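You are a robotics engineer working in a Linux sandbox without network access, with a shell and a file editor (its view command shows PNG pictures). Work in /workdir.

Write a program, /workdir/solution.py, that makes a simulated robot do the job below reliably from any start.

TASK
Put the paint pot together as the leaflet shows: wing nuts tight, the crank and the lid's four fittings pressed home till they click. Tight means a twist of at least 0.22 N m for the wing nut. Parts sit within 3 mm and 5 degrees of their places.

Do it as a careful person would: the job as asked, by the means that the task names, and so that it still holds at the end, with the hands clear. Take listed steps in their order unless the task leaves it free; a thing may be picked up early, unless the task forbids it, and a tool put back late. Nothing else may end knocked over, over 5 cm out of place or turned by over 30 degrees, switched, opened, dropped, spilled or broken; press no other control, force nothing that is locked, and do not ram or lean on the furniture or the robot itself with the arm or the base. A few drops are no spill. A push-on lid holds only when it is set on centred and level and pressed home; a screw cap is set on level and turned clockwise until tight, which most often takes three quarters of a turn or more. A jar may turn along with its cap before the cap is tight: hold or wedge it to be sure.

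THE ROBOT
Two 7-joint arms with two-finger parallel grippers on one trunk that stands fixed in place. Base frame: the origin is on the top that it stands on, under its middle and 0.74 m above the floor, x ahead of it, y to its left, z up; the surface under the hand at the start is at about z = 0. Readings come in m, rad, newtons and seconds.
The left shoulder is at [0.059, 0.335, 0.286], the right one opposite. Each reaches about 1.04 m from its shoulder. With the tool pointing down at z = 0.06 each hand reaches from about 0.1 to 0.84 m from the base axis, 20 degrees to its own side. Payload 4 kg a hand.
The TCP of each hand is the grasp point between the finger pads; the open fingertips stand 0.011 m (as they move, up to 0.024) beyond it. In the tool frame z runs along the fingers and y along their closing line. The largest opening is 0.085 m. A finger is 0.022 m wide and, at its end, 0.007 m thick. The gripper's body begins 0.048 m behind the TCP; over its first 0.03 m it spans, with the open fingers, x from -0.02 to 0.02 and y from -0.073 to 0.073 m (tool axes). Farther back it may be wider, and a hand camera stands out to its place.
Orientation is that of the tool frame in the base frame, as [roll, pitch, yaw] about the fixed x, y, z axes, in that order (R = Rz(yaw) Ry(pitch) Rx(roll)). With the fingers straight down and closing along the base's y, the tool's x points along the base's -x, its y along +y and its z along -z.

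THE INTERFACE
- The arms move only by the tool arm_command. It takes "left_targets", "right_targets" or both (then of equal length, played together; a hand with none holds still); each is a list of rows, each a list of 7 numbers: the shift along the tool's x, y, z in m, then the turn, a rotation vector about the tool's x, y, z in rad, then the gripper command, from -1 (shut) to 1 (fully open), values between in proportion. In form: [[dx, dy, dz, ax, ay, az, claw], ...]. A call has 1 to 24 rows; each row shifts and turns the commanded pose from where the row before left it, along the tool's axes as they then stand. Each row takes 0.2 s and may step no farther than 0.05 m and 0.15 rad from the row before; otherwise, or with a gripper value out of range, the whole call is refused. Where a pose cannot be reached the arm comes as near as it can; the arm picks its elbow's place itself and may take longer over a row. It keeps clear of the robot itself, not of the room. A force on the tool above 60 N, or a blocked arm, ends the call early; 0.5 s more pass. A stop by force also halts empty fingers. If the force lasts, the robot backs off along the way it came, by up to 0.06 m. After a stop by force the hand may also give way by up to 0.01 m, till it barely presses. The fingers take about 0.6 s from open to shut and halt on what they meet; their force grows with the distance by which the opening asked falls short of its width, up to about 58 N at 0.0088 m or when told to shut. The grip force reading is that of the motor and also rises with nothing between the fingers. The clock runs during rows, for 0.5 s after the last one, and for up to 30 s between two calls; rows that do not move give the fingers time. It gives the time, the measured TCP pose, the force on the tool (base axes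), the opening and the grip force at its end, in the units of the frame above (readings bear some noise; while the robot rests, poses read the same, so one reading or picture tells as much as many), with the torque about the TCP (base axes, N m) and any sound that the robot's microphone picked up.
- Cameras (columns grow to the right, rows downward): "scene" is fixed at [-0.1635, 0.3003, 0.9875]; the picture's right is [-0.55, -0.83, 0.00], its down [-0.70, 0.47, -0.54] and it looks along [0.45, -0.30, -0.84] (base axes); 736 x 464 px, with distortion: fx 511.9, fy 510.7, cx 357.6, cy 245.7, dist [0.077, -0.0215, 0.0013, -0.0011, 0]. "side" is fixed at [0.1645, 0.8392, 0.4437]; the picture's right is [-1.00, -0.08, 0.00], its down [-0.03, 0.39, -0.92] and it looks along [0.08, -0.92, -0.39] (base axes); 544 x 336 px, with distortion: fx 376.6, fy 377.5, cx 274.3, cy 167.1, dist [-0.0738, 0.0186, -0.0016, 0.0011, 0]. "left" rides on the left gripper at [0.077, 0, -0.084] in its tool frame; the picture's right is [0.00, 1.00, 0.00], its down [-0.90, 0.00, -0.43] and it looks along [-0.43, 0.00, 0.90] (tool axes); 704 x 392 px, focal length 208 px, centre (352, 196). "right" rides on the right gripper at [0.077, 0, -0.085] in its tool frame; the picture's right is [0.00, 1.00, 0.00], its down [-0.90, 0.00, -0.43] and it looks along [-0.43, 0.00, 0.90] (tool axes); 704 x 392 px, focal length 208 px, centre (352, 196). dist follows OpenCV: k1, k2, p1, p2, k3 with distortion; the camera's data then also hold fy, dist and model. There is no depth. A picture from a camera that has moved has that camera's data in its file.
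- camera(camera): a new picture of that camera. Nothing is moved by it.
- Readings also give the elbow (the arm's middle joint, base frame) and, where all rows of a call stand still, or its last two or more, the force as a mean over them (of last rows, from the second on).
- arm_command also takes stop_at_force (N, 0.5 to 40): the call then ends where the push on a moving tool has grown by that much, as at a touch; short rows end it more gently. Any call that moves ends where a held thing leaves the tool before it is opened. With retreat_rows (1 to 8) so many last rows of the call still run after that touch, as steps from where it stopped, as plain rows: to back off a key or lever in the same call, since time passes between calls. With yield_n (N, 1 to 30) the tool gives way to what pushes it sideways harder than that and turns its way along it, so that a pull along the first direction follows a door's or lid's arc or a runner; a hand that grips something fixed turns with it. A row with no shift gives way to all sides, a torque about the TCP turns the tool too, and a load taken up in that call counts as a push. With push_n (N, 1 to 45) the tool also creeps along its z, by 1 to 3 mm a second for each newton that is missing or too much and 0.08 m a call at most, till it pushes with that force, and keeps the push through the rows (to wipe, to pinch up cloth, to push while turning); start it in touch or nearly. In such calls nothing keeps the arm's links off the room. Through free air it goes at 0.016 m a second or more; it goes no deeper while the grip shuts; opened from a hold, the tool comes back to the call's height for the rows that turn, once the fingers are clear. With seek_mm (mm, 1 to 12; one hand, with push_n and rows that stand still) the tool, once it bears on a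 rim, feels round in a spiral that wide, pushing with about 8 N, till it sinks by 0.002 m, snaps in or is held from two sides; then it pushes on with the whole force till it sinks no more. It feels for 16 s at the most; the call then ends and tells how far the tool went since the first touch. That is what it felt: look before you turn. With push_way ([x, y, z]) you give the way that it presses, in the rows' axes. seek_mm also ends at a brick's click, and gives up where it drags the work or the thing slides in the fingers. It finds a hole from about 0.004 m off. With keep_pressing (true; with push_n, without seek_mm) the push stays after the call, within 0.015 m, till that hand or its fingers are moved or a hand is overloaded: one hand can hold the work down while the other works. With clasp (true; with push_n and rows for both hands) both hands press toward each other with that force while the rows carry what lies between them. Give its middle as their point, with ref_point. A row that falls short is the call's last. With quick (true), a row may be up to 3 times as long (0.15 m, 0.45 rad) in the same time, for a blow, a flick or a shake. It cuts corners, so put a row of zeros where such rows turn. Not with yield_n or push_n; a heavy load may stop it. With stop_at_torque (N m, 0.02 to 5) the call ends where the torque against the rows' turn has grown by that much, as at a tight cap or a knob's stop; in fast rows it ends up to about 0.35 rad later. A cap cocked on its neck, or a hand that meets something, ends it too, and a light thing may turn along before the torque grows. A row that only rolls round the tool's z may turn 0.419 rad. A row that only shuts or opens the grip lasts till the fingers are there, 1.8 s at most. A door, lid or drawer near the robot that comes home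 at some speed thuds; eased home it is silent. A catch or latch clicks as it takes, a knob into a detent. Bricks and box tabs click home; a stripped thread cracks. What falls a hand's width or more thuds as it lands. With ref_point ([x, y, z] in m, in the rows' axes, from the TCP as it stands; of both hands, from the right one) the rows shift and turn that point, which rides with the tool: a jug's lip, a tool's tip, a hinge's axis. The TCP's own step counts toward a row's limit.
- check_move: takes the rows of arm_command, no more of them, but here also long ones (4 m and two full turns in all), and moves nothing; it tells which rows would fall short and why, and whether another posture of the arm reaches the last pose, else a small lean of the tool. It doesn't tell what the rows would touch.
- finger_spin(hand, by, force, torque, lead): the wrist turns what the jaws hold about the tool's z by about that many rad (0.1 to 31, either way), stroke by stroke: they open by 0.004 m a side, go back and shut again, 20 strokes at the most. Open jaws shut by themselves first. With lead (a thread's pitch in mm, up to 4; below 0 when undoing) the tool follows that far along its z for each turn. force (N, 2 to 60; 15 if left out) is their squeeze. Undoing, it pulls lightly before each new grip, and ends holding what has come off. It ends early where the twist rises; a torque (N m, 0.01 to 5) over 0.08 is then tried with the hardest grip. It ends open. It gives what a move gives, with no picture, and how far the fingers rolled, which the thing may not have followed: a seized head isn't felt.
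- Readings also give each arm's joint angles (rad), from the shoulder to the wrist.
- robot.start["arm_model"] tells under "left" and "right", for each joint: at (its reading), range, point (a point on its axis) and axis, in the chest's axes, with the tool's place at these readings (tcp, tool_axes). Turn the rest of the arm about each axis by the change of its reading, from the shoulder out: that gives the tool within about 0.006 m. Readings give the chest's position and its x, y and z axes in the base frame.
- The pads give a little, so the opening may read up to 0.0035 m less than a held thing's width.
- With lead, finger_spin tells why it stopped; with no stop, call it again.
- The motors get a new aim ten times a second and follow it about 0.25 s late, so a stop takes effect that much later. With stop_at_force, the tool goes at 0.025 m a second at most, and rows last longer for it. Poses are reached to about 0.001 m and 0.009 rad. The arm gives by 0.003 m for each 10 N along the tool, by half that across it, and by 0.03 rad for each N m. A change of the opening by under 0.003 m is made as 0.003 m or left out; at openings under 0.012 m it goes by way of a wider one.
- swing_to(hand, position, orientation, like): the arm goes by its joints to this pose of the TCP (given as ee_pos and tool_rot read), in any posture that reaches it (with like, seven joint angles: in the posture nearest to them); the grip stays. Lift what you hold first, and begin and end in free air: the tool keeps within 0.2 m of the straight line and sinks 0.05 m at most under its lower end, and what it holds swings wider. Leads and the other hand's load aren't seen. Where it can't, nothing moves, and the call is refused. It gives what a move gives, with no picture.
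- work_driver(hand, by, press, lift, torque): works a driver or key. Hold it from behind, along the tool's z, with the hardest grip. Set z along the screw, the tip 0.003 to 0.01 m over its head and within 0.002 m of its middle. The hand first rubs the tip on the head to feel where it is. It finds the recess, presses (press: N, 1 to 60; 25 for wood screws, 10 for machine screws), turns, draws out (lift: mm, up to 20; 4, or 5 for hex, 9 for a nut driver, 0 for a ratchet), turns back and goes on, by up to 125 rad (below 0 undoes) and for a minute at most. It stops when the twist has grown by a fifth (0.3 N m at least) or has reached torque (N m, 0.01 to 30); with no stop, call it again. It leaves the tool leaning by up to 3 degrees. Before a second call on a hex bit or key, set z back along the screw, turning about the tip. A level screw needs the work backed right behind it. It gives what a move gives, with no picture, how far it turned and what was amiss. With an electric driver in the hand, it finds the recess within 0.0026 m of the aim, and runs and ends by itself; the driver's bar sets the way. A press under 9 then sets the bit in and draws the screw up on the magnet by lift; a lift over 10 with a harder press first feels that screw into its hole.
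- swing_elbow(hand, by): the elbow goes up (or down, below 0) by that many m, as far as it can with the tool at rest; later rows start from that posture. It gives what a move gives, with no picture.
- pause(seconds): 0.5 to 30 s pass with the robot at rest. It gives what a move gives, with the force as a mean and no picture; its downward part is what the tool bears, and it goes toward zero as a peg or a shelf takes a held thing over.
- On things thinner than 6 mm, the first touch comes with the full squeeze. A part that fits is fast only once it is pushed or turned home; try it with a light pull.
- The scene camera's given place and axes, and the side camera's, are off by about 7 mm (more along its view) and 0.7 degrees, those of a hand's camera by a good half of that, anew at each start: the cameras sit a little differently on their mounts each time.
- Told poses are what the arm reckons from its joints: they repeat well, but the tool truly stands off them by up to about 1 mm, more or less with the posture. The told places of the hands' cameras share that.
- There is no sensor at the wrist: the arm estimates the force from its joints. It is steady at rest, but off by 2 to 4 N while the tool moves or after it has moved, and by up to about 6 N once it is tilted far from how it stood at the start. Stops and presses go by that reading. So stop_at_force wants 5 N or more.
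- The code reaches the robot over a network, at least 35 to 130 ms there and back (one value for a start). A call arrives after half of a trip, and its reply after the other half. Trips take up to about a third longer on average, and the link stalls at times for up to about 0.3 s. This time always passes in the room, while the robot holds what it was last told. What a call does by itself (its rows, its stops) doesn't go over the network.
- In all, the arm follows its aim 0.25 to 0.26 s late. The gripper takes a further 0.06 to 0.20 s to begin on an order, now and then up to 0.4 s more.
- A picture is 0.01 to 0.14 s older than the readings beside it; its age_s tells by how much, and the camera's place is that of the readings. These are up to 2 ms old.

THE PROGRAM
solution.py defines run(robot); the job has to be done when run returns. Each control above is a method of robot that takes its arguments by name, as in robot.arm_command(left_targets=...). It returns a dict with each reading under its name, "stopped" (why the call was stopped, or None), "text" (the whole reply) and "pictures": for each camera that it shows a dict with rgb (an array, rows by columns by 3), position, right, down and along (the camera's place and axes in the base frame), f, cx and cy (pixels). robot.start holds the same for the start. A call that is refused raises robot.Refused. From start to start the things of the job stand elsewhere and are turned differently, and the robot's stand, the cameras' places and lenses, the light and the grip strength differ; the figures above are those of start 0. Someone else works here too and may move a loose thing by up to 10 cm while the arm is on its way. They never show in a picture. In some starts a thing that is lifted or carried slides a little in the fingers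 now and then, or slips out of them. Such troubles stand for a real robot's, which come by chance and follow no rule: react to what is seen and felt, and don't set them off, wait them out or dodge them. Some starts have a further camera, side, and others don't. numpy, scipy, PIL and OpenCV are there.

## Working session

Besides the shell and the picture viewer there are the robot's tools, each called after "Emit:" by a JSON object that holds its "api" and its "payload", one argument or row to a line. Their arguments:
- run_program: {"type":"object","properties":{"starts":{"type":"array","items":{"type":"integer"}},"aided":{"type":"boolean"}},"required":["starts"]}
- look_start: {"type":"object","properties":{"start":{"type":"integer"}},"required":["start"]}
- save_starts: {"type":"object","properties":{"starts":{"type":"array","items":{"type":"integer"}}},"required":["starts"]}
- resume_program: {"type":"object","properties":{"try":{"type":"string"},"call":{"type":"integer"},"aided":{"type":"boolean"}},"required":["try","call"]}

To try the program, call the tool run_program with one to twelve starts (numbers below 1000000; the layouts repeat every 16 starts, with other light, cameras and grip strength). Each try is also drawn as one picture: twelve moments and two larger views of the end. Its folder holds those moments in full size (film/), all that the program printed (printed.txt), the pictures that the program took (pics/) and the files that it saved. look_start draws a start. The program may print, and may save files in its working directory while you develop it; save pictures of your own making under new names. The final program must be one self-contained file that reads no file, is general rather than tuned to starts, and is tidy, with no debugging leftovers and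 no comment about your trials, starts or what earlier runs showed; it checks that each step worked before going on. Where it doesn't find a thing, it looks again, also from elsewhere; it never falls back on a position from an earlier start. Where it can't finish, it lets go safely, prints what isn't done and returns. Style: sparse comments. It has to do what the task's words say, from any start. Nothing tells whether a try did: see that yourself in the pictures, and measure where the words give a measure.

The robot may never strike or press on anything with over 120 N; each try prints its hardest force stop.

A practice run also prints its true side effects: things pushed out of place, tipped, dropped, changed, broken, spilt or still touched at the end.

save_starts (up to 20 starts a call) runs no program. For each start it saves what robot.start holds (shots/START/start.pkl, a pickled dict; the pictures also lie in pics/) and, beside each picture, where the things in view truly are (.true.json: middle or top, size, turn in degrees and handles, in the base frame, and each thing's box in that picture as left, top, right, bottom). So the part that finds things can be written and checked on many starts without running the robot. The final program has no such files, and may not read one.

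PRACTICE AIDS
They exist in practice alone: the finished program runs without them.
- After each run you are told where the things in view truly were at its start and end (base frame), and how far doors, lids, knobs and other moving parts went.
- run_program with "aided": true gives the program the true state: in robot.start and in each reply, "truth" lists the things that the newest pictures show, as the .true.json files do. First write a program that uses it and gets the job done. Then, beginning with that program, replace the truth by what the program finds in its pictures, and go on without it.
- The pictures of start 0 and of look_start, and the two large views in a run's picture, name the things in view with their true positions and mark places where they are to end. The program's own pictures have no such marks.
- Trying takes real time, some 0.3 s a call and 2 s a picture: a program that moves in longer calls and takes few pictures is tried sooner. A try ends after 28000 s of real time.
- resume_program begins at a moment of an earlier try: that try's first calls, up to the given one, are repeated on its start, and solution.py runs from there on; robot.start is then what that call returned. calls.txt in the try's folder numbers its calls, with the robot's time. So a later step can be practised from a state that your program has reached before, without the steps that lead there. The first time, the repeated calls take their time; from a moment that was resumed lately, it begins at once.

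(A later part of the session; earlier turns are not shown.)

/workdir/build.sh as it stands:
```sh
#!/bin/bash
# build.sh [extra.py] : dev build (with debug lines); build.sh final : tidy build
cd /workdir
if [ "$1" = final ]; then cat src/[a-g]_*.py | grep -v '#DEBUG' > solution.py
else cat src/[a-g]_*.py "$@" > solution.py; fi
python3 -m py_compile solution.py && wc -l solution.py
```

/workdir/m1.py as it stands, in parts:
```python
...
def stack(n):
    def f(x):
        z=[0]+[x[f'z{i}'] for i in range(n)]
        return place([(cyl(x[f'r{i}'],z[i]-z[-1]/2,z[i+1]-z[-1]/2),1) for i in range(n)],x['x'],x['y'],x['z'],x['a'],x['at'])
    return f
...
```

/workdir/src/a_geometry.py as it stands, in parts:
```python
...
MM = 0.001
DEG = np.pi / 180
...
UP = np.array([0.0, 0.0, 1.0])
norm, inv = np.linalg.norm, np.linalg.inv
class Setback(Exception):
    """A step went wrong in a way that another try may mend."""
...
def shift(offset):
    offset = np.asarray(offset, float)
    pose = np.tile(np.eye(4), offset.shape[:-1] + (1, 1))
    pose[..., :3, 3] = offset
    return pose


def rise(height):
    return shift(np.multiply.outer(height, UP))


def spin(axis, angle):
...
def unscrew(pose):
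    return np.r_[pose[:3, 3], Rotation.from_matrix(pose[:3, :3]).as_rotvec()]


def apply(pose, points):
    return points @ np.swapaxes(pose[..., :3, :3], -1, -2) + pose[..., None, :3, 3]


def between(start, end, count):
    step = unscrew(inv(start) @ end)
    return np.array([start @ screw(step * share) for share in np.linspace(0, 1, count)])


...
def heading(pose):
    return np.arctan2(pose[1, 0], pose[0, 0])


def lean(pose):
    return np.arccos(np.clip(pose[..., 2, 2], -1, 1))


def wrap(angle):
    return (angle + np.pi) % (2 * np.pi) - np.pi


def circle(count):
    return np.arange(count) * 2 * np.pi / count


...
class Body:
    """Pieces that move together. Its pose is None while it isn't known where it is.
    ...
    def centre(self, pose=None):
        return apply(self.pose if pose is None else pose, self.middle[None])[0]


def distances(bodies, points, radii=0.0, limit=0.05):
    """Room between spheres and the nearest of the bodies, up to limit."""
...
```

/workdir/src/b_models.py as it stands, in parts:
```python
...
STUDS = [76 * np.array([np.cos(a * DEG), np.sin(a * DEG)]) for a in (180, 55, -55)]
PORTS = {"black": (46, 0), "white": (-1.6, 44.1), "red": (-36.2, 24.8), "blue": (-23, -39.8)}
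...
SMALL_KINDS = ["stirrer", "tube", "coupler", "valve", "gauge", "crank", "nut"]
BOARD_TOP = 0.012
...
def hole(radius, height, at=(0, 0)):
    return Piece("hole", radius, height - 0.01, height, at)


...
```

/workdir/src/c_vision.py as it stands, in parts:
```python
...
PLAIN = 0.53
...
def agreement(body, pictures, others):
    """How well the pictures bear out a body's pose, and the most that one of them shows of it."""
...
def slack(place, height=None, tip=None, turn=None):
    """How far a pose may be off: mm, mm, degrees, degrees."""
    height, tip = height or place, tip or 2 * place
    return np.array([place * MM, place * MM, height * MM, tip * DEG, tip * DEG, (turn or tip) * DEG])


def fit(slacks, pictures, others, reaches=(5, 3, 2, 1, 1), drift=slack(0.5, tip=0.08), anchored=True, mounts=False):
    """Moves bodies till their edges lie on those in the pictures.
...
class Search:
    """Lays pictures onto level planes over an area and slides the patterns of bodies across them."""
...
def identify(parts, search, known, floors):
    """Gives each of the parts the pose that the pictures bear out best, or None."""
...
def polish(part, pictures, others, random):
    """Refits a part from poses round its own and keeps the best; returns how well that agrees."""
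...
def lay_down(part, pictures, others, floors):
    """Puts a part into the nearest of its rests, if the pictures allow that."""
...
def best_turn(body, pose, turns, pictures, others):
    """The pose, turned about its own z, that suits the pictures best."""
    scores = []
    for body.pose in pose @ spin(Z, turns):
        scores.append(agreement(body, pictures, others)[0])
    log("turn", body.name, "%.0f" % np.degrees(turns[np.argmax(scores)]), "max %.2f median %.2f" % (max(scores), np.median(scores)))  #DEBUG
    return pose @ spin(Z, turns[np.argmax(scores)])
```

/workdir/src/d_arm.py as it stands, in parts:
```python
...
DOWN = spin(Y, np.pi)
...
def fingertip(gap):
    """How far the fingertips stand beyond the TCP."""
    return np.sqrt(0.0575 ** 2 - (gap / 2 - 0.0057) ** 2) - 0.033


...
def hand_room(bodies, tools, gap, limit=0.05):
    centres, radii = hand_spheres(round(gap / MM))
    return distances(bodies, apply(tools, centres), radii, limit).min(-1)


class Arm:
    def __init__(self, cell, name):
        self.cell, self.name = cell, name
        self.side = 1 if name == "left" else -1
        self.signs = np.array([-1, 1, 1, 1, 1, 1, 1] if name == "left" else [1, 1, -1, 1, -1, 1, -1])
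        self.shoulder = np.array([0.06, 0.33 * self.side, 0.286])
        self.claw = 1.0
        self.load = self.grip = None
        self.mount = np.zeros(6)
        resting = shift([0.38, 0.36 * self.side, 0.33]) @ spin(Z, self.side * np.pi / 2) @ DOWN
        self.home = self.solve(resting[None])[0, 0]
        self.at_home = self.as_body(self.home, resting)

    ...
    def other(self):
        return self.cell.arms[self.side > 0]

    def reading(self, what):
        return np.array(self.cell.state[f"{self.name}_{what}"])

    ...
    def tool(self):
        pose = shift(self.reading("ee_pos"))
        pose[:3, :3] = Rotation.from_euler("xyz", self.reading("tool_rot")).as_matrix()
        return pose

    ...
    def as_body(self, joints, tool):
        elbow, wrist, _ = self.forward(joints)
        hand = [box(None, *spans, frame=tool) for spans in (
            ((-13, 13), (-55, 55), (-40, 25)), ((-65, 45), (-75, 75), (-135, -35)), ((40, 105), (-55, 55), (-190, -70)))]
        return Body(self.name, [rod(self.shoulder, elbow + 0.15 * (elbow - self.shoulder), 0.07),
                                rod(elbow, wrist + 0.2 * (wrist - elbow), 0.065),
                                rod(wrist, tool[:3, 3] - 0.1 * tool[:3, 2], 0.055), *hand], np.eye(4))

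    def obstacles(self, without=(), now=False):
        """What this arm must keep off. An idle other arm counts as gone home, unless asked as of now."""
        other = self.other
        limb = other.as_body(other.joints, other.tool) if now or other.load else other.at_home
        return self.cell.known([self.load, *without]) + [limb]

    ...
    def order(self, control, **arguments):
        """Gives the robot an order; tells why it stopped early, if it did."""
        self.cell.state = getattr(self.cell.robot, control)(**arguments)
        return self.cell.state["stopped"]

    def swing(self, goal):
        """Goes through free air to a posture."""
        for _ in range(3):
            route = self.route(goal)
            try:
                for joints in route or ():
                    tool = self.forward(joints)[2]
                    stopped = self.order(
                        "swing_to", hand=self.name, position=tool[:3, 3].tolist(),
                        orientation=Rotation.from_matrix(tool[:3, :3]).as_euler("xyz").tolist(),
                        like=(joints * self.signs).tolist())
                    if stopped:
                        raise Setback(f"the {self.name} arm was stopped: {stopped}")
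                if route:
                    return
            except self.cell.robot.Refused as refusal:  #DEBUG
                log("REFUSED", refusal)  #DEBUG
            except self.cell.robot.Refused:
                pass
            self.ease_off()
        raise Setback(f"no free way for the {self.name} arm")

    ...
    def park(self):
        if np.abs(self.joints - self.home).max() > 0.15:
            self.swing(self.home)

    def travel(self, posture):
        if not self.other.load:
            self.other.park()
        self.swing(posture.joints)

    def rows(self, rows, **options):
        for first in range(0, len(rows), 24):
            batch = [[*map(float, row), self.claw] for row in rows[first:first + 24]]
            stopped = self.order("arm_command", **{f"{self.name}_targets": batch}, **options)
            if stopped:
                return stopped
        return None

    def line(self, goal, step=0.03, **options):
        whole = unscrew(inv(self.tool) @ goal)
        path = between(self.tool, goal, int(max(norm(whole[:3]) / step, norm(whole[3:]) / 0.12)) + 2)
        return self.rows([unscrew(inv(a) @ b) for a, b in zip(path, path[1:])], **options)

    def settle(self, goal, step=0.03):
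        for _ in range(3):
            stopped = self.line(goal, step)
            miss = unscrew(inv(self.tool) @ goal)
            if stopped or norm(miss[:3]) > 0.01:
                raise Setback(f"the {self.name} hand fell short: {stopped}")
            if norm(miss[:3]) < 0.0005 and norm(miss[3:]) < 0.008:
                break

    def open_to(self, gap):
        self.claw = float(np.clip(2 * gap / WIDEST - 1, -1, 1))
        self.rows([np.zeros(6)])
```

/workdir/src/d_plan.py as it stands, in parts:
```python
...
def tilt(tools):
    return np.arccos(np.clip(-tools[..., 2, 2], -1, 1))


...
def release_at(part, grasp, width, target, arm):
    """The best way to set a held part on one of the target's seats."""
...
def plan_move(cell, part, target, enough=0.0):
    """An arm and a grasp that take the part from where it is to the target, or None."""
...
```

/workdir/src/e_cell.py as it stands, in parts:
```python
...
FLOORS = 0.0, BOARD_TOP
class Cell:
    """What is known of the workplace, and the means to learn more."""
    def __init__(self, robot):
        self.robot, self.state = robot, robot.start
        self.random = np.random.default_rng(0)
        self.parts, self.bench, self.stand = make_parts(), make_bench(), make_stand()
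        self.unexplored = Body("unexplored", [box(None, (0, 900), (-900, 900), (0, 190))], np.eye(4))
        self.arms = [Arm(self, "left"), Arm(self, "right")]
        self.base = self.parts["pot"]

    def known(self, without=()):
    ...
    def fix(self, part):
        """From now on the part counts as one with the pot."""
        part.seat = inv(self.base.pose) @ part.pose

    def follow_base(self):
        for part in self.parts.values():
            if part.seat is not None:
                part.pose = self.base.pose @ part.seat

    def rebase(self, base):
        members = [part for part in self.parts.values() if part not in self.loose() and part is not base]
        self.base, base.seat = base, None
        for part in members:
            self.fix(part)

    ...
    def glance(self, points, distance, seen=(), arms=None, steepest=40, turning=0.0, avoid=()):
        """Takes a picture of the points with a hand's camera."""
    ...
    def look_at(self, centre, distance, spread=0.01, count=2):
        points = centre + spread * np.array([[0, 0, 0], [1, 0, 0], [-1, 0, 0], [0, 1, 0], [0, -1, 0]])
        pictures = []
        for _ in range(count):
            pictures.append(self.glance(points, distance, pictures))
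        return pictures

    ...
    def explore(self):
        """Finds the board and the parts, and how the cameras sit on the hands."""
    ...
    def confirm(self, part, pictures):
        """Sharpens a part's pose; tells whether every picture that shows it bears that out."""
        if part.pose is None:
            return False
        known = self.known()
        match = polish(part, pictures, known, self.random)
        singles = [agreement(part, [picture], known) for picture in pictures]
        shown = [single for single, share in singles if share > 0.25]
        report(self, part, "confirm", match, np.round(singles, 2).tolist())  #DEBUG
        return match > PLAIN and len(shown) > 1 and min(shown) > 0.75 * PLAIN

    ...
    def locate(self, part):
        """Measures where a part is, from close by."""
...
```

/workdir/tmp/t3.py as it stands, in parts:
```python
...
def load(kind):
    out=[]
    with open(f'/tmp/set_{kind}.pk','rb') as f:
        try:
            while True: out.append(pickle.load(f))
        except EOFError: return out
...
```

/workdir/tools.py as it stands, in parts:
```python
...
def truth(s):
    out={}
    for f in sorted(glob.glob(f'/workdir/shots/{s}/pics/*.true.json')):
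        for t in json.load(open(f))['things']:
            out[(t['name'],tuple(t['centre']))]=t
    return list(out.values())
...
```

View /workdir/tmp/m.png

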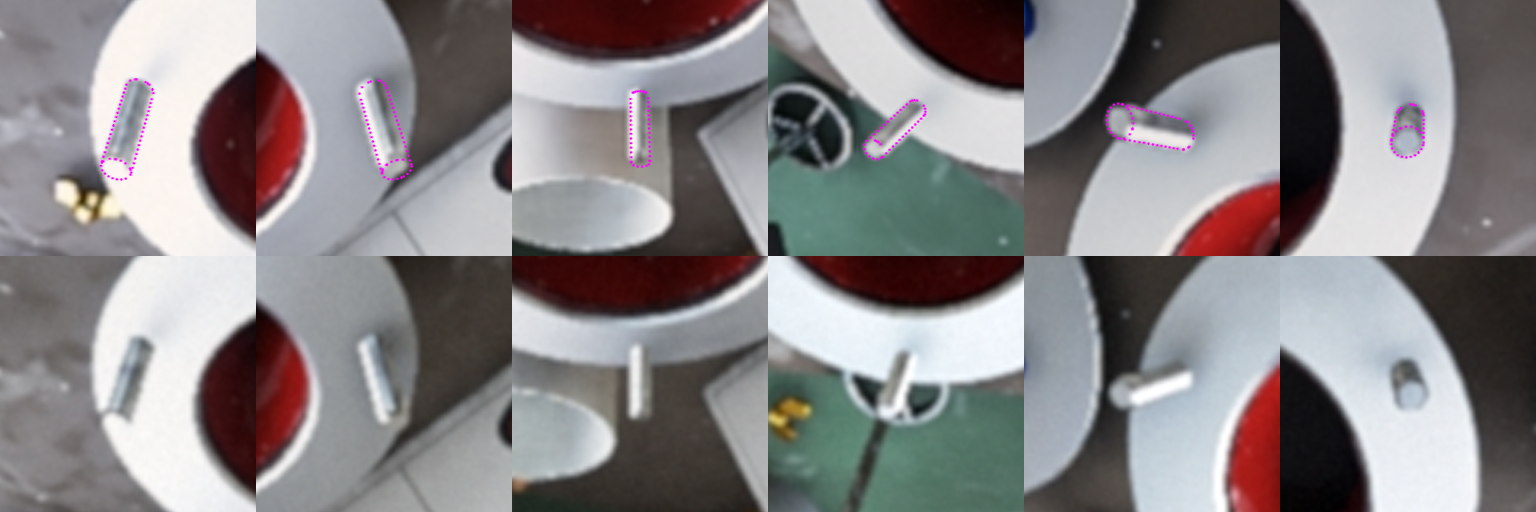

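```bash
cd /workdir && python3 - <<'EOF'
s=open('src/e_cell.py').read()
s=s.replace('''        match = polish(part, pictures, known, self.random)
        singles''','''        match = polish(part, pictures, known, self.random)
        if part.kind == "pot":
            part.pose = best_turn(Body("studs", part.pieces[3:]), part.pose, circle(240), pictures, known)
        lay_down(part, pictures, known, FLOORS)
        singles''')
s+='''
    def measure_base(self, pictures):
        """Refits the pot, or its lid once that is on; tells whether the pictures bear it out."""
        base, earlier = self.base, self.base.pose
        fit({base: slack(2, 1, 0.4, 1)}, pictures, self.known(), (5, 3, 2, 1, 1))
        match, share = agreement(base, pictures, self.known())
        report(self, base, "base", match, share)  #DEBUG
        if match < 0.42:
            base.pose = earlier
        self.follow_base()
        return match >= 0.42

    def locate_base(self):
        """Measures the pot afresh from close by."""
        members = [part for part in self.parts.values() if part.seat is not None]
        pictures = self.look_at(self.base.centre(), 0.22, 0.05)
        if not self.measure_base(pictures):
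            earlier = self.base.pose
            for part in members:
                part.pose = None
            try:
                floor = [earlier[2, 3]]
                identify([self.base], Search(pictures, earlier[:2, 3] - 0.2, earlier[:2, 3] + 0.2, [self.bench]), [], floor)
                if not self.confirm(self.base, pictures):
                    self.base.pose = earlier
                    raise Setback("the pot wasn't found")
            finally:
                self.follow_base()
'''
open('src/e_cell.py','w').write(s)
EOF
cat > src/f_handle.py <<'EOF'


# ---------------------------------------------------------------- picking and placing

class Place:
    """Where a part belongs on the pot, or on the lid once that is on. Lengths in mm.

    Entry is the height over the seat at which it meets its guide; early, how far it may drop.
    """

    def __init__(self, name, point, entry, early=0, hover=None, turn=None):
        self.name, self.local = name, shift(np.array(point) * MM)
        self.entry, self.early, self.hover = entry * MM, early * MM, (hover or entry + 30) * MM
        self.turn = turn

    def target(self, cell):
        turns = np.zeros(1) if self.name == "lid" else circle(24)
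        costs = 0.0 if self.turn is None else 0.4 * np.abs(wrap(turns - self.turn * DEG))
        return SimpleNamespace(seats=cell.base.pose @ self.local @ spin(Z, turns), costs=costs,
                               hover=self.hover, early=self.early)

    def holds(self, cell):
        """Whether the part's pose as last measured is this place."""
        part = cell.parts[self.name]
        pose = inv(cell.base.pose @ self.local) @ part.pose
        aside, high = norm(apply(pose, part.middle[None] * UP)[0, :2]), pose[2, 3]
        log("holds", self.name, "aside %.1f high %.1f lean %.1f" % (aside / MM, high / MM, lean(pose) / DEG))  #DEBUG
        if part.kind == "nut":
            return aside < 0.003 and -0.009 < high < 0.004 and lean(pose) < 0.25
        if part.kind in SMALL_KINDS[1:]:
            return aside < 0.003 and abs(high) < 0.005 and lean(pose) < 0.2
        return (aside < 0.0028 and abs(high) < 0.0028 and lean(pose) * part.reach < 0.003
                and (part.round or abs(heading(pose)) < 0.05))


def close_on(arm, part, move):
    """Takes the open fingers from above a part to their place round it, and shuts them."""
    _, near, grasp = part.pose @ inv(move.planned_for) @ move.path
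    arm.settle(near)
    short = between(grasp, near, 11)[1]
    for _ in range(2):
        if arm.line(short, stop_at_force=8) is None:
            break
    if norm(arm.tool[:3, 3] - short[:3, 3]) > 0.003:
        arm.line(near)
        raise Setback(f"the fingers met something on their way to the {part.name}")
    arm.settle(short)
    if move.touch and arm.line(rise(-0.005) @ grasp, 0.002, stop_at_force=6):
        growth = (fingertip(move.width) - fingertip(arm.gap)) * -grasp[2, 2]
        log("touch dz %.1f" % ((arm.tool[2, 3] + growth - grasp[2, 3]) / MM))  #DEBUG
        grasp = rise(np.clip(arm.tool[2, 3] + growth + 0.0003 - grasp[2, 3], -0.0015, 0.0015)) @ grasp
    arm.line(grasp, 0.005)
    arm.open_to(0)
    log("gripped", part.name, "gap %.1f of %.1f" % (arm.gap / MM, move.width / MM))  #DEBUG
    if not max(move.width - 0.006, 0.002) < arm.gap < move.width + 0.004:
        arm.open_to(move.opening)
        arm.line(near)
        raise Setback(f"the fingers missed the {part.name}")


def pick(cell, part, move):
    arm, move.planned_for = move.arm, part.pose
    log("pick", part.name, arm.name, "cost %.1f" % move.cost, "tilts", np.degrees([tilt(move.path[0]), tilt(move.place.path[0])]).round(), "open %.0f" % (move.opening / MM), "touch", move.touch)  #DEBUG
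    arm.travel(move.pick)
    arm.open_to(move.opening)
    picture = arm.picture()
    fit({part: slack(1, 0.3, 0.3, 2)}, [picture], cell.known(), (3, 2, 1))
    match, share = agreement(part, [picture], cell.known())
    report(cell, part, "hover", match, share)  #DEBUG
    if share > 0.3 and match < 0.45:
        raise Setback(f"the {part.name} isn't where it was")
    if share < 0.5:
        part.pose = move.planned_for
    close_on(arm, part, move)
    arm.load, arm.grip, arm.width = part, inv(move.grasp), arm.gap
    part.pose = None
    arm.settle(shift(move.path[0, :3, 3] - move.path[2, :3, 3]) @ arm.tool)
    return arm


def lower(arm, pose, enough):
    """Lowers the held part till it bears; tells how far above the pose it stays."""
    goal = pose @ inv(arm.grip)
    for force in (7, 11):
        stopped = arm.line(rise(-0.003) @ goal, 0.005, stop_at_force=force)
        arm.check_load()
        above = arm.tool[2, 3] - goal[2, 3]
        log("lowered", arm.load.name, "above %.1f" % (above / MM), arm.reading("force"), bool(stopped))  #DEBUG
        if above < enough:
            break
    return above


def let_go(arm, height):
    part = arm.load
    arm.line(rise(0.001) @ arm.tool)
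    part.pose = arm.tool @ arm.grip
    arm.load = None
    arm.open_to(arm.width + 0.007)
    if arm.line(rise(0.015) @ arm.tool, stop_at_force=10):
        arm.open_to(arm.width + 0.012)
    arm.line(rise(height) @ arm.tool)


def resting_places(cell, part):
    """For each way that a part can lie, poses of it on a clear spot of the board."""
    grid = np.stack(np.meshgrid(np.arange(-0.08, 0.13, 0.02), np.arange(-0.3, 0.4, 0.02), 0.09), -1).reshape(-1, 3)
    spots = apply(cell.bench.pose, grid)
    room = np.minimum(distances(cell.known([part]), spots, limit=0.078),
                      2 * distances(cell.known([part, cell.stand]), spots - 0.045 * UP, limit=0.033) + 0.012)
    room -= 0.02 * norm(spots - [0.42, 0, 0], axis=1)
    first = spots[room.argmax()]
    second = spots[(room - (norm(spots - first, axis=1) < 0.25)).argmax()]
    for spot, rest in product((first, second), part.rests):
        footing = apply(rest, part.corners)
        if np.ptp(footing[footing[:, 2] < 0.002], axis=0).max() > 0.012:
            poses = shift([*spot[:2], BOARD_TOP]) @ spin(Z, circle(12)) @ rest
            poses = poses[distances(cell.known([part]), apply(rise(0.003) @ poses, part.skin)).min(1) > 0.002]
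            if len(poses):
                yield SimpleNamespace(seats=poses, costs=0.0, hover=0.06, early=0.001)


def plan_detour(cell, part, target):
    """A move that lays the part down so that it can then be taken to the target."""
    lying, fallback = part.pose, None
    for stop in resting_places(cell, part):
        if plan_move(cell, part, stop, np.inf) is None:
            continue
        onward = []
        for part.pose in stop.seats:
            onward.append(getattr(plan_move(cell, part, target, np.inf), "cost", 50.0))
        part.pose, stop.costs = lying, np.array(onward)
        log("detour", np.round(onward, 1))  #DEBUG
        move = plan_move(cell, part, stop, min(onward) + 3)
        if move and move.cost < 50:
            return move
        fallback = fallback or move
    return fallback


def set_down(arm, place):
    arm.travel(place)
    arm.settle(rise(0.015) @ place.seat @ inv(arm.grip))
    lower(arm, rise(-0.005) @ place.seat, 0.012)
    let_go(arm, 0.05)


def put_aside(cell, arm):
    """Lays the held part on a clear spot."""
    part = arm.load
    for stop in resting_places(cell, part):
        place = release_at(part, inv(arm.grip), arm.width, stop, arm)
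        if place:
            return set_down(arm, place)
    held = arm.tool @ arm.grip
    for stop in resting_places(cell, part):
        level = shift(-part.centre(held) * [1, 1, 0]) @ held
        level = rise(-apply(level, part.corners)[:, 2].min()) @ level
        stop.seats, stop.early = shift([*part.centre(stop.seats[0])[:2], BOARD_TOP]) @ spin(Z, circle(12)) @ level, 0.012
        place = release_at(part, inv(arm.grip), arm.width, stop, arm)
        if place:
            return set_down(arm, place)
    raise Setback(f"no place to lay the {part.name} down")


def fetch(cell, part, place):
    """Picks a located part up for its place, or, if no grasp serves, lays it better and returns None."""
    move = plan_move(cell, part, place.target(cell), 2.5)
    if move:
        return pick(cell, part, move)
    move = plan_detour(cell, part, place.target(cell))
    if move is None:
        raise Setback(f"no grasp reaches the {part.name}")
    set_down(pick(cell, part, move), move.place)
    return None


def measure_load(cell, arm, thorough):
    """Finds from both hands' cameras how the part sits in the fingers, and where the pot is."""
    part, pictures = arm.load, [arm.other.picture(), arm.picture()]
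    arm.check_load()
    part.pose = arm.tool @ arm.grip
    try:
        known = cell.known()
        fit({part: slack(2, tip=0.1 / part.reach)}, pictures, known, (3, 2, 1))
        if thorough or agreement(part, pictures, known)[0] < PLAIN + 0.05:
            polish(part, pictures, known, cell.random)
        if not cell.measure_base(pictures):
            raise Setback("the pot isn't where it was")
        fit({part: slack(1, tip=0.05 / part.reach), cell.base: slack(0.7, 0.5, 0.2, 0.3)}, pictures, known, (2, 1, 1))
        cell.follow_base()
        match = agreement(part, pictures, known)[0]
        report(cell, part, "held", match, [np.round(agreement(part, [p], known), 2).tolist() for p in pictures], "slid", (unscrew(inv(arm.tool @ arm.grip) @ part.pose) / np.repeat([MM, DEG], 3)).round(1))  #DEBUG
        if match < 0.42:
            raise Setback(f"the {part.name} isn't seen well in the fingers")
        arm.grip = inv(arm.tool) @ part.pose
    finally:
        part.pose = None


def approach(cell, arm, place):
    """Carries the held part over its place, with the other hand watching; returns its seat on the base."""
    part = arm.load
    for _ in range(3):
        release = release_at(part, inv(arm.grip), arm.width, place.target(cell), arm)
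        if release is None:
            break
        arm.travel(release)
        arm.settle(release.path[0])
        seat = inv(cell.base.pose) @ release.seat
        sweep = [arm.as_body(arm.joints, arm.tool) for _ in range(2)]
        sweep[0].pose, sweep[1].pose = rise(-place.hover / 2), rise(-place.hover)
        points = apply(rise(place.entry + 0.005) @ release.seat, np.outer([-0.005, 0.005, part.middle[2]], UP))
        cell.glance(points, 0.16 + part.reach, [arm.picture()], [arm.other], 60, avoid=sweep)
        measure_load(cell, arm, thorough=True)
        path = rise([place.hover, place.entry, place.early]) @ cell.base.pose @ seat @ inv(arm.grip)
        change = unscrew(inv(arm.tool) @ path[0])
        if norm(change[3:]) < 0.2 and hand_room(arm.obstacles(now=True), path, arm.gap).min() > -0.002:
            return seat
    put_aside(cell, arm)
    raise Setback(f"the {part.name} sat badly in the fingers")


def aim(cell, arm, pose_on_base):
    """Brings the held part to a pose by sight."""
    for _ in range(4):
        arm.settle(cell.base.pose @ pose_on_base @ inv(arm.grip), 0.015)
        measure_load(cell, arm, thorough=False)
        miss = unscrew(inv(arm.tool @ arm.grip) @ cell.base.pose @ pose_on_base)
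        if norm(miss[:2]) < 0.0006 and norm(miss[3:5]) < 0.03:
            break
    arm.settle(cell.base.pose @ pose_on_base @ inv(arm.grip), 0.015)


def feel_in(arm):
    """Lets the held part feel for its hole."""
    way = (-arm.tool[2, :3]).tolist()
    arm.rows([np.zeros(6)] * 10, push_n=8, seek_mm=3, push_way=way)
    log("seek", arm.cell.state["stopped"], arm.cell.state["text"][:300])  #DEBUG
    arm.check_load()


def deliver(cell, arm, place):
    """Sets the held part in its place."""
    part, seat = arm.load, approach(cell, arm, place)
    arm.settle(rise(place.hover) @ cell.base.pose @ seat @ inv(arm.grip))
    enough = place.early + (0.0045 if part.kind in SMALL_KINDS[1:] else 0.003)
    for attempt in range(4):
        entry = seat
        if part.kind == "lid":
            entry = shift(apply(cell.parts["stirrer"].seat, 0.154 * UP[None])[0] * [1, 1, 0]) @ seat
        aim(cell, arm, rise(place.entry + 0.005) @ entry)
        above = lower(arm, cell.base.pose @ rise(place.entry - 0.007) @ entry, 0.002) if entry is not seat else 0.0
        if above < 0.002:
            if entry is not seat:
                aim(cell, arm, rise(0.031) @ seat)
            above = lower(arm, cell.base.pose @ seat, enough)
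        else:
            above += place.entry
        if above >= enough and attempt:
            feel_in(arm)
            held = arm.tool @ arm.grip
            above = lower(arm, rise((cell.base.pose @ seat)[2, 3] - held[2, 3]) @ held, enough)
        if above < enough:
            let_go(arm, max(0.04, place.entry if part.kind == "gasket" else 0))
            part.pose = cell.base.pose @ seat
            return
        arm.line(rise(place.entry + 0.005 - above) @ arm.tool, stop_at_force=15)
    put_aside(cell, arm)
    raise Setback(f"the {part.name} wouldn't go in")


def sits_well(cell, place):
    """Checks with both cameras, as they stand, that a part is in its place."""
    part, pictures = cell.parts[place.name], [arm.picture() for arm in cell.arms]
    seat = inv(cell.base.pose) @ part.pose
    cell.measure_base(pictures)
    part.pose = cell.base.pose @ seat
    fit({part: slack(1.5, tip=0.04 / part.reach, turn=8)}, pictures, cell.known(), (4, 2, 1, 1))
    match = agreement(part, pictures, cell.known())[0]
    report(cell, part, "sits", match)  #DEBUG
    return match > PLAIN - 0.05 and place.holds(cell)


def install(cell, place):
    """Gets a part into its place, whatever goes wrong on the way."""
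    part = cell.parts[place.name]
    for attempt in range(10):
        checkpoint(cell, f"{place.name} {attempt}")  #DEBUG
        try:
            arm = next((arm for arm in cell.arms if arm.load), None)
            if arm is None:
                cell.locate(part)
                if place.holds(cell):
                    return
                arm = fetch(cell, part, place)
            if arm:
                deliver(cell, arm, place)
                if sits_well(cell, place):
                    return
        except Setback as setback:
            print(f"{place.name}: {setback}")
            recover(cell)
    raise Setback(f"the {place.name} isn't in its place")


def recover(cell):
    """Takes stock after a setback."""
    for arm in cell.arms:
        try:
            if arm.load:
                arm.check_load()
            if arm.load and arm.troubles >= 2:
                put_aside(cell, arm)
        except Setback as setback:
            print(setback)
        arm.troubles = arm.troubles + 1 if arm.load else 0
    try:
        if not any(arm.load for arm in cell.arms) and cell.doubt:
            cell.locate_base()
            cell.doubt = False
    except Setback as setback:
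        print(setback)
EOF
cat > src/g_job.py <<'EOF'


# ---------------------------------------------------------------- the job

TIGHT = 0.33
PITCH = 1.25


def stand_over(cell, part, tools, gap):
    """Brings a hand to the start of the easiest of some tool paths, each of which begins above the part."""
    postures = []
    for arm in cell.arms:
        room = hand_room(arm.obstacles([part]), tools, gap, 0.01).min(1)
        free = np.flatnonzero(room > 0.001)
        posture = arm.posture(tools[free], 60 * (0.01 - room[free]), haste=0.3) if len(free) else None
        postures += [posture] if posture else []
    if not postures:
        raise Setback(f"no hand reaches the {part.name}")
    posture = min(postures, key=lambda posture: posture.cost)
    posture.arm.travel(posture)
    posture.arm.open_to(gap)
    posture.arm.settle(posture.path[0])
    return posture


def take_wings(cell, nut):
    """Sets open fingers round a nut's wings, with room to turn half a turn clockwise."""
    grasp = rise(0.0115 + fingertip(0.037)) @ spin(Z, np.pi / 2) @ DOWN
    for _ in range(3):
        starts = nut.pose @ spin(Z, [0, np.pi]) @ grasp
        paths = np.array([[rise(0.05) @ start, *start @ spin(Z, np.linspace(0, np.pi + 0.3, 8))] for start in starts])
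        posture = stand_over(cell, nut, paths, 0.047)
        arm, planned = posture.arm, nut.pose
        pictures = [arm.picture()]
        cell.measure_base(pictures)
        nut.pose = best_turn(nut, nut.pose, np.arange(-90, 90, 4) * DEG, pictures, cell.known())
        fit({nut: slack(0.3, 0.5, 0.1, 5)}, pictures, cell.known(), (2, 1, 1))
        match = agreement(nut, pictures, cell.known())[0]
        report(cell, nut, "wings", match)  #DEBUG
        turn = heading(inv(planned) @ nut.pose)
        nut.seat = shift(nut.seat[:3, 3]) @ spin(Z, heading(inv(cell.base.pose) @ nut.pose))
        cell.follow_base()
        if match > 0.4 and abs(turn) < 0.3:
            goal = nut.pose @ inv(planned) @ posture.path[1]
            arm.settle(rise(0.015) @ goal)
            arm.line(goal, stop_at_force=8)
            if norm(arm.tool[:3, 3] - goal[:3, 3]) < 0.003:
                arm.settle(goal)
                return arm
            arm.line(rise(0.05) @ goal)
    raise Setback(f"the fingers didn't get round {nut.name}")


def leave_nut(cell, arm, nut, sunk):
    turn = heading(inv(cell.base.pose) @ arm.tool) + np.pi / 2
    nut.seat = shift(nut.seat[:3, 3] - sunk * UP) @ spin(Z, turn)
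    cell.follow_base()
    arm.open_to(0.047)
    arm.line(rise(0.05) @ arm.tool)


def run_down(cell, nut, strokes):
    """Turns a nut down its stud by half turns."""
    arm = take_wings(cell, nut)
    home, still, roll = arm.tool, np.zeros((1, 6)), np.tile([0, 0, 0, 0, 0, np.pi / 8], (8, 1))
    for stroke in range(1, strokes + 1):
        arm.open_to(0.032)
        if arm.gap < 0.034:
            leave_nut(cell, arm, nut, (stroke - 1) * PITCH / 2 * MM)
            raise Setback(f"the fingers missed the wings of {nut.name}")
        stopped = arm.rows(np.vstack([roll, still]), stop_at_torque=0.4)
        log("stroke", stroke, "gap", arm.gap, arm.reading("torque"), arm.reading("force"), stopped and stopped[:60])  #DEBUG
        if stopped or stroke == strokes:
            return leave_nut(cell, arm, nut, stroke * PITCH / 2 * MM)
        arm.open_to(0.045)
        arm.rows(-roll)
        arm.settle(rise(-stroke * PITCH / 2 * MM) @ home)


def tighten(cell, nut):
    """Turns a nut till it is tight; tells how far it still went."""
    arm, rolled = take_wings(cell, nut), 0.0
    for _ in range(1):
        height = arm.tool[2, 3]
        arm.order("finger_spin", hand=arm.name, by=2 * np.pi, force=20, torque=TIGHT, lead=PITCH)
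        log("spin", nut.name, cell.state["stopped"], cell.state["text"][:400])  #DEBUG
    leave_nut(cell, arm, nut, height - arm.tool[2, 3])
    return rolled


def press_home(cell, part):
    """Presses a fitting down with the shut fingertips till it clicks."""
    top = {"crank": 0.019}.get(part.kind, 2 * part.middle[2])
    for attempt in range(3):
        tips = shift(apply(part.pose, top * UP[None])[0] + fingertip(0) * UP) @ spin(Z, circle(12)) @ DOWN
        paths = rise([0.045, 0.02, -0.002]) @ tips[:, None]
        paths = paths[hand_room([part], paths[:, 1], 0) > 0.004]
        posture = stand_over(cell, part, paths, 0)
        arm, goal = posture.arm, posture.path[2]
        arm.settle(rise(0.008) @ goal)
        arm.line(rise(-0.004) @ goal, 0.003, stop_at_force=7)
        clicked, depth, rest = "snap" in cell.state["text"], 0.0, None
        log("press touch", part.name, "above %.1f" % ((arm.tool[2, 3] - goal[2, 3] - 0.002) / MM), arm.reading("force"))  #DEBUG
        while not clicked and depth < 0.022 and arm.reading("force")[2] < 47:
            stopped = arm.rows([[0, 0, 0.002, 0, 0, 0]])
            clicked, depth = "snap" in cell.state["text"], depth + 0.002
            if stopped:
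                break
        log("pressed", part.name, clicked, depth, "above %.1f" % ((arm.tool[2, 3] - goal[2, 3] - 0.002) / MM), arm.reading("force"))  #DEBUG
        arm.rows([[0, 0, -depth / 2 - 0.01, 0, 0, 0]] * 2)
        arm.line(posture.path[0])
        if clicked:
            return
    raise Setback(f"the {part.name} didn't click")


def persist(cell, action, *arguments):
    for attempt in range(3):
        checkpoint(cell, f"{action.__name__} {arguments[0].name} {attempt}")  #DEBUG
        try:
            return action(cell, *arguments)
        except Setback as setback:
            print(setback)
            recover(cell)
            if attempt == 2:
                raise


def put_in(cell, place):
    part = cell.parts[place.name]
    install(cell, place)
    cell.fix(part)
    if part.kind == "lid":
        cell.rebase(part)
    elif part.kind in ("washer", *SMALL_KINDS[1:]):
        height = np.clip(part.seat[2, 3] - place.local[2, 3], -0.002, 0.002)
        part.seat = rise(height) @ place.local @ spin(Z, heading(part.seat))
        cell.follow_base()
    return part


def assemble(cell):
    """The steps of the leaflet, each as what it is and how it is done."""
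    def nut(place):
        persist(cell, run_down, put_in(cell, place), 10)

    def nuts():
        for _ in range(2):
            for number in (1, 2, 3):
                persist(cell, tighten, cell.parts[f"nut {number}"])

    def fitting(place):
        persist(cell, press_home, put_in(cell, place))

    def plain(place):
        put_in(cell, place)

    steps = [(plain, Place("liner", (0, 0, 8), 92, early=6)), (plain, Place("stirrer", (0, 0, 12), 93)),
             (plain, Place("gasket", (0, 0, 100), 10, early=6, hover=90)), (plain, Place("lid", (0, 0, 106), 60))]
    steps += [(plain, Place(f"washer {k + 1}", (*stud, 6), 20, early=1)) for k, stud in enumerate(STUDS)]
    steps += [(nut, Place(f"nut {k + 1}", (*stud, 17), 9)) for k, stud in enumerate(STUDS)]
    steps += [(lambda place: nuts(), SimpleNamespace(name="tightening the wing nuts"))]
    steps += [(fitting, Place("tube", (*PORTS["white"], -74), 90))]
    steps += [(fitting, Place(name, (*PORTS[port], 4), 12))
              for name, port in (("coupler", "blue"), ("valve", "red"), ("gauge", "black"))]
    return steps + [(fitting, Place("crank", (0, 0, 47.5), 12.5, turn=-90))]


def work(cell):
    steps = assemble(cell)
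    try:
        if cell.bench.pose is None:
            for arm in cell.arms:
                arm.open_to(0.085)
            cell.explore()
        while cell.done < len(steps):
            action, place = steps[cell.done]
            action(place)
            cell.done += 1
    except Setback as setback:
        print(f"Gave up: {setback}. Not done: {', '.join(place.name for _, place in steps[cell.done:])}.")
    checkpoint(cell, "end")  #DEBUG
    for arm in cell.arms * 2:
        try:
            if arm.load:
                put_aside(cell, arm)
            arm.park()
        except Setback as setback:
            print(setback)


def run(robot):
    work(Cell(robot))
EOF
python3 - <<'EOF'
s=open('/workdir/src/d_arm.py').read()
s=s.replace("        self.load = self.grip = None\n","        self.load = self.grip = self.width = None\n        self.troubles = 0\n")
s=s.replace('''        return self.cell.state["stopped"]
''','''        return self.cell.state["stopped"]

    def check_load(self):
        if self.load and self.gap < 0.4 * self.width:
            part, self.load = self.load, None
            part.pose, part.last = None, self.tool[:3, 3]
            raise Setback(f"the {part.name} slipped out of the fingers")
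''')
s=s.replace('''                    if stopped:
                        raise Setback(f"the {self.name} arm was stopped: {stopped}")''','''                    if stopped:
                        self.halted(stopped)''')
s=s.replace('''            if stopped or norm(miss[:3]) > 0.01:
                raise Setback(f"the {self.name} hand fell short: {stopped}")''','''            if stopped or norm(miss[:3]) > 0.01:
                self.halted(stopped or "it fell short")''')
s=s.replace('''    def swing(self, goal):''','''    def halted(self, why):
        self.order("pause", seconds=1.0)
        self.check_load()
        self.cell.doubt = True
        raise Setback(f"the {self.name} arm was halted: {why}")

    def swing(self, goal):''')
open('/workdir/src/d_arm.py','w').write(s)
s=open('/workdir/src/e_cell.py').read()
s=s.replace('''        self.base = self.parts["pot"]
''','''        self.base, self.doubt, self.done = self.parts["pot"], False, 0
''')
s=s.replace('''        self.follow_base()
        return match >= 0.42''','''        self.follow_base()
        self.doubt = match < 0.42
        return not self.doubt''')
open('/workdir/src/e_cell.py','w').write(s)
EOF
cat > dbg.py <<'EOF'


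# ---- development only
import pickle, time, builtins, traceback, base64
np.set_printoptions(precision=4, suppress=True, linewidth=250)
TN={'pot liner':'liner','paint stirrer':'stirrer','lid gasket':'gasket','pot lid':'lid','paint pot':'pot','pickup tube':'tube','nylon washer':'washer','wing nut':'nut','pressure gauge':'gauge','relief valve':'valve','air coupler':'coupler','stirrer crank':'crank'}
G=SimpleNamespace(n=0,t=0,truth={},out=None,record=True,stop=None,resume=None)
def log(*a):
    if G.out is None: G.out=open('log.txt','a')
    builtins.print('%4d %5.0f %4.0f'%(G.n,G.t,time.process_time()),*[round(float(x),2) if isinstance(x,(float,np.floating)) else x for x in a],file=G.out,flush=True)
def print(*a):
    log('!!',*a); builtins.print(G.n,*[str(x)[:130] for x in a])
def report(cell,part,what,*a):
    T=G.truth.get(part.kind); e=''
    if T and part.pose is not None:
        t=min(T,key=lambda t:norm(part.centre()-t['centre'])); e='err %s tilt %.0f/%d'%(((part.centre()-t['centre'])*1000).round(1),np.degrees(lean(part.pose)),t['tilt'])
    log(what,part.name,None if part.pose is None else part.centre().round(3),*a,e)
class Done(Exception): pass
def dump(cell):
    return dict(parts={n:(p.pose,p.seat,p.last) for n,p in cell.parts.items()},bench=cell.bench.pose,base=cell.base.name,
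      cell={k:v for k,v in vars(cell).items() if k not in('robot','state','parts','bench','stand','unexplored','arms','base')},
      arms=[dict({k:v for k,v in vars(a).items() if k in('claw','grip','width','mount','troubles')},load=a.load and a.load.name) for a in cell.arms],n=G.n)
def restore(cell,d):
    for n,v in d['parts'].items(): cell.parts[n].pose,cell.parts[n].seat,cell.parts[n].last=v
    cell.bench.pose=d['bench']; cell.unexplored.pose=None; cell.base=cell.parts[d['base']]; vars(cell).update(d['cell']); G.n=d['n']
    for a,v in zip(cell.arms,d['arms']): vars(a).update(v); a.load=a.load and cell.parts[a.load]
def checkpoint(cell,tag):
    log('== CHECK',tag)
    if G.record:
        with open('checks.pk','ab') as f: pickle.dump((tag,dump(cell)),f)
    if G.stop and tag.startswith(G.stop): raise Done
class Proxy:
    def __init__(s,r): s.r,s.Refused,s.start=r,r.Refused,r.start; s.keep('start',{},r.start)
    def keep(s,name,k,r):
        if isinstance(r,dict):
            G.t=r.get('t',G.t)
            for kind in {t['name'] for t in r.get('truth') or []}&set(TN): G.truth[TN[kind]]=[t for t in r['truth'] if t['name']==kind]
            x=[l for l in r.get('text','').split('\n') if l.startswith('heard')]
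            if x or (r.get('stopped') and 'as was asked' not in r['stopped']): log('  >>',name,x,(r.get('stopped') or '')[:200])
            r=dict(r,pictures={c:{a:b for a,b in p.items() if a!='rgb'} for c,p in (r.get('pictures') or {}).items()})
        if G.record:
            with open('replies.pk','ab') as f: pickle.dump((G.n,name,k,r),f)
    def __getattr__(s,name):
        def call(**k):
            G.n+=1
            try: r=getattr(s.r,name)(**k)
            except s.Refused as e: s.keep(name,k,str(e)); raise
            s.keep(name,k,r); return r
        return call
def run(robot):
    cell=Cell(Proxy(robot))
    if G.resume: restore(cell,pickle.loads(base64.b64decode(G.resume)))
    try: globals().get('experiment',work)(cell)
    except Done: pass
    except Exception: builtins.print(traceback.format_exc()[-900:]); log(traceback.format_exc())
    builtins.print('steps done',cell.done,'t',G.t,'cpu %.0f'%time.process_time())
EOF
echo "G.stop='washer 2'" > tmp/opt.py; ./build.sh dbg.py tmp/opt.py
```

```text
1938 solution.py
```

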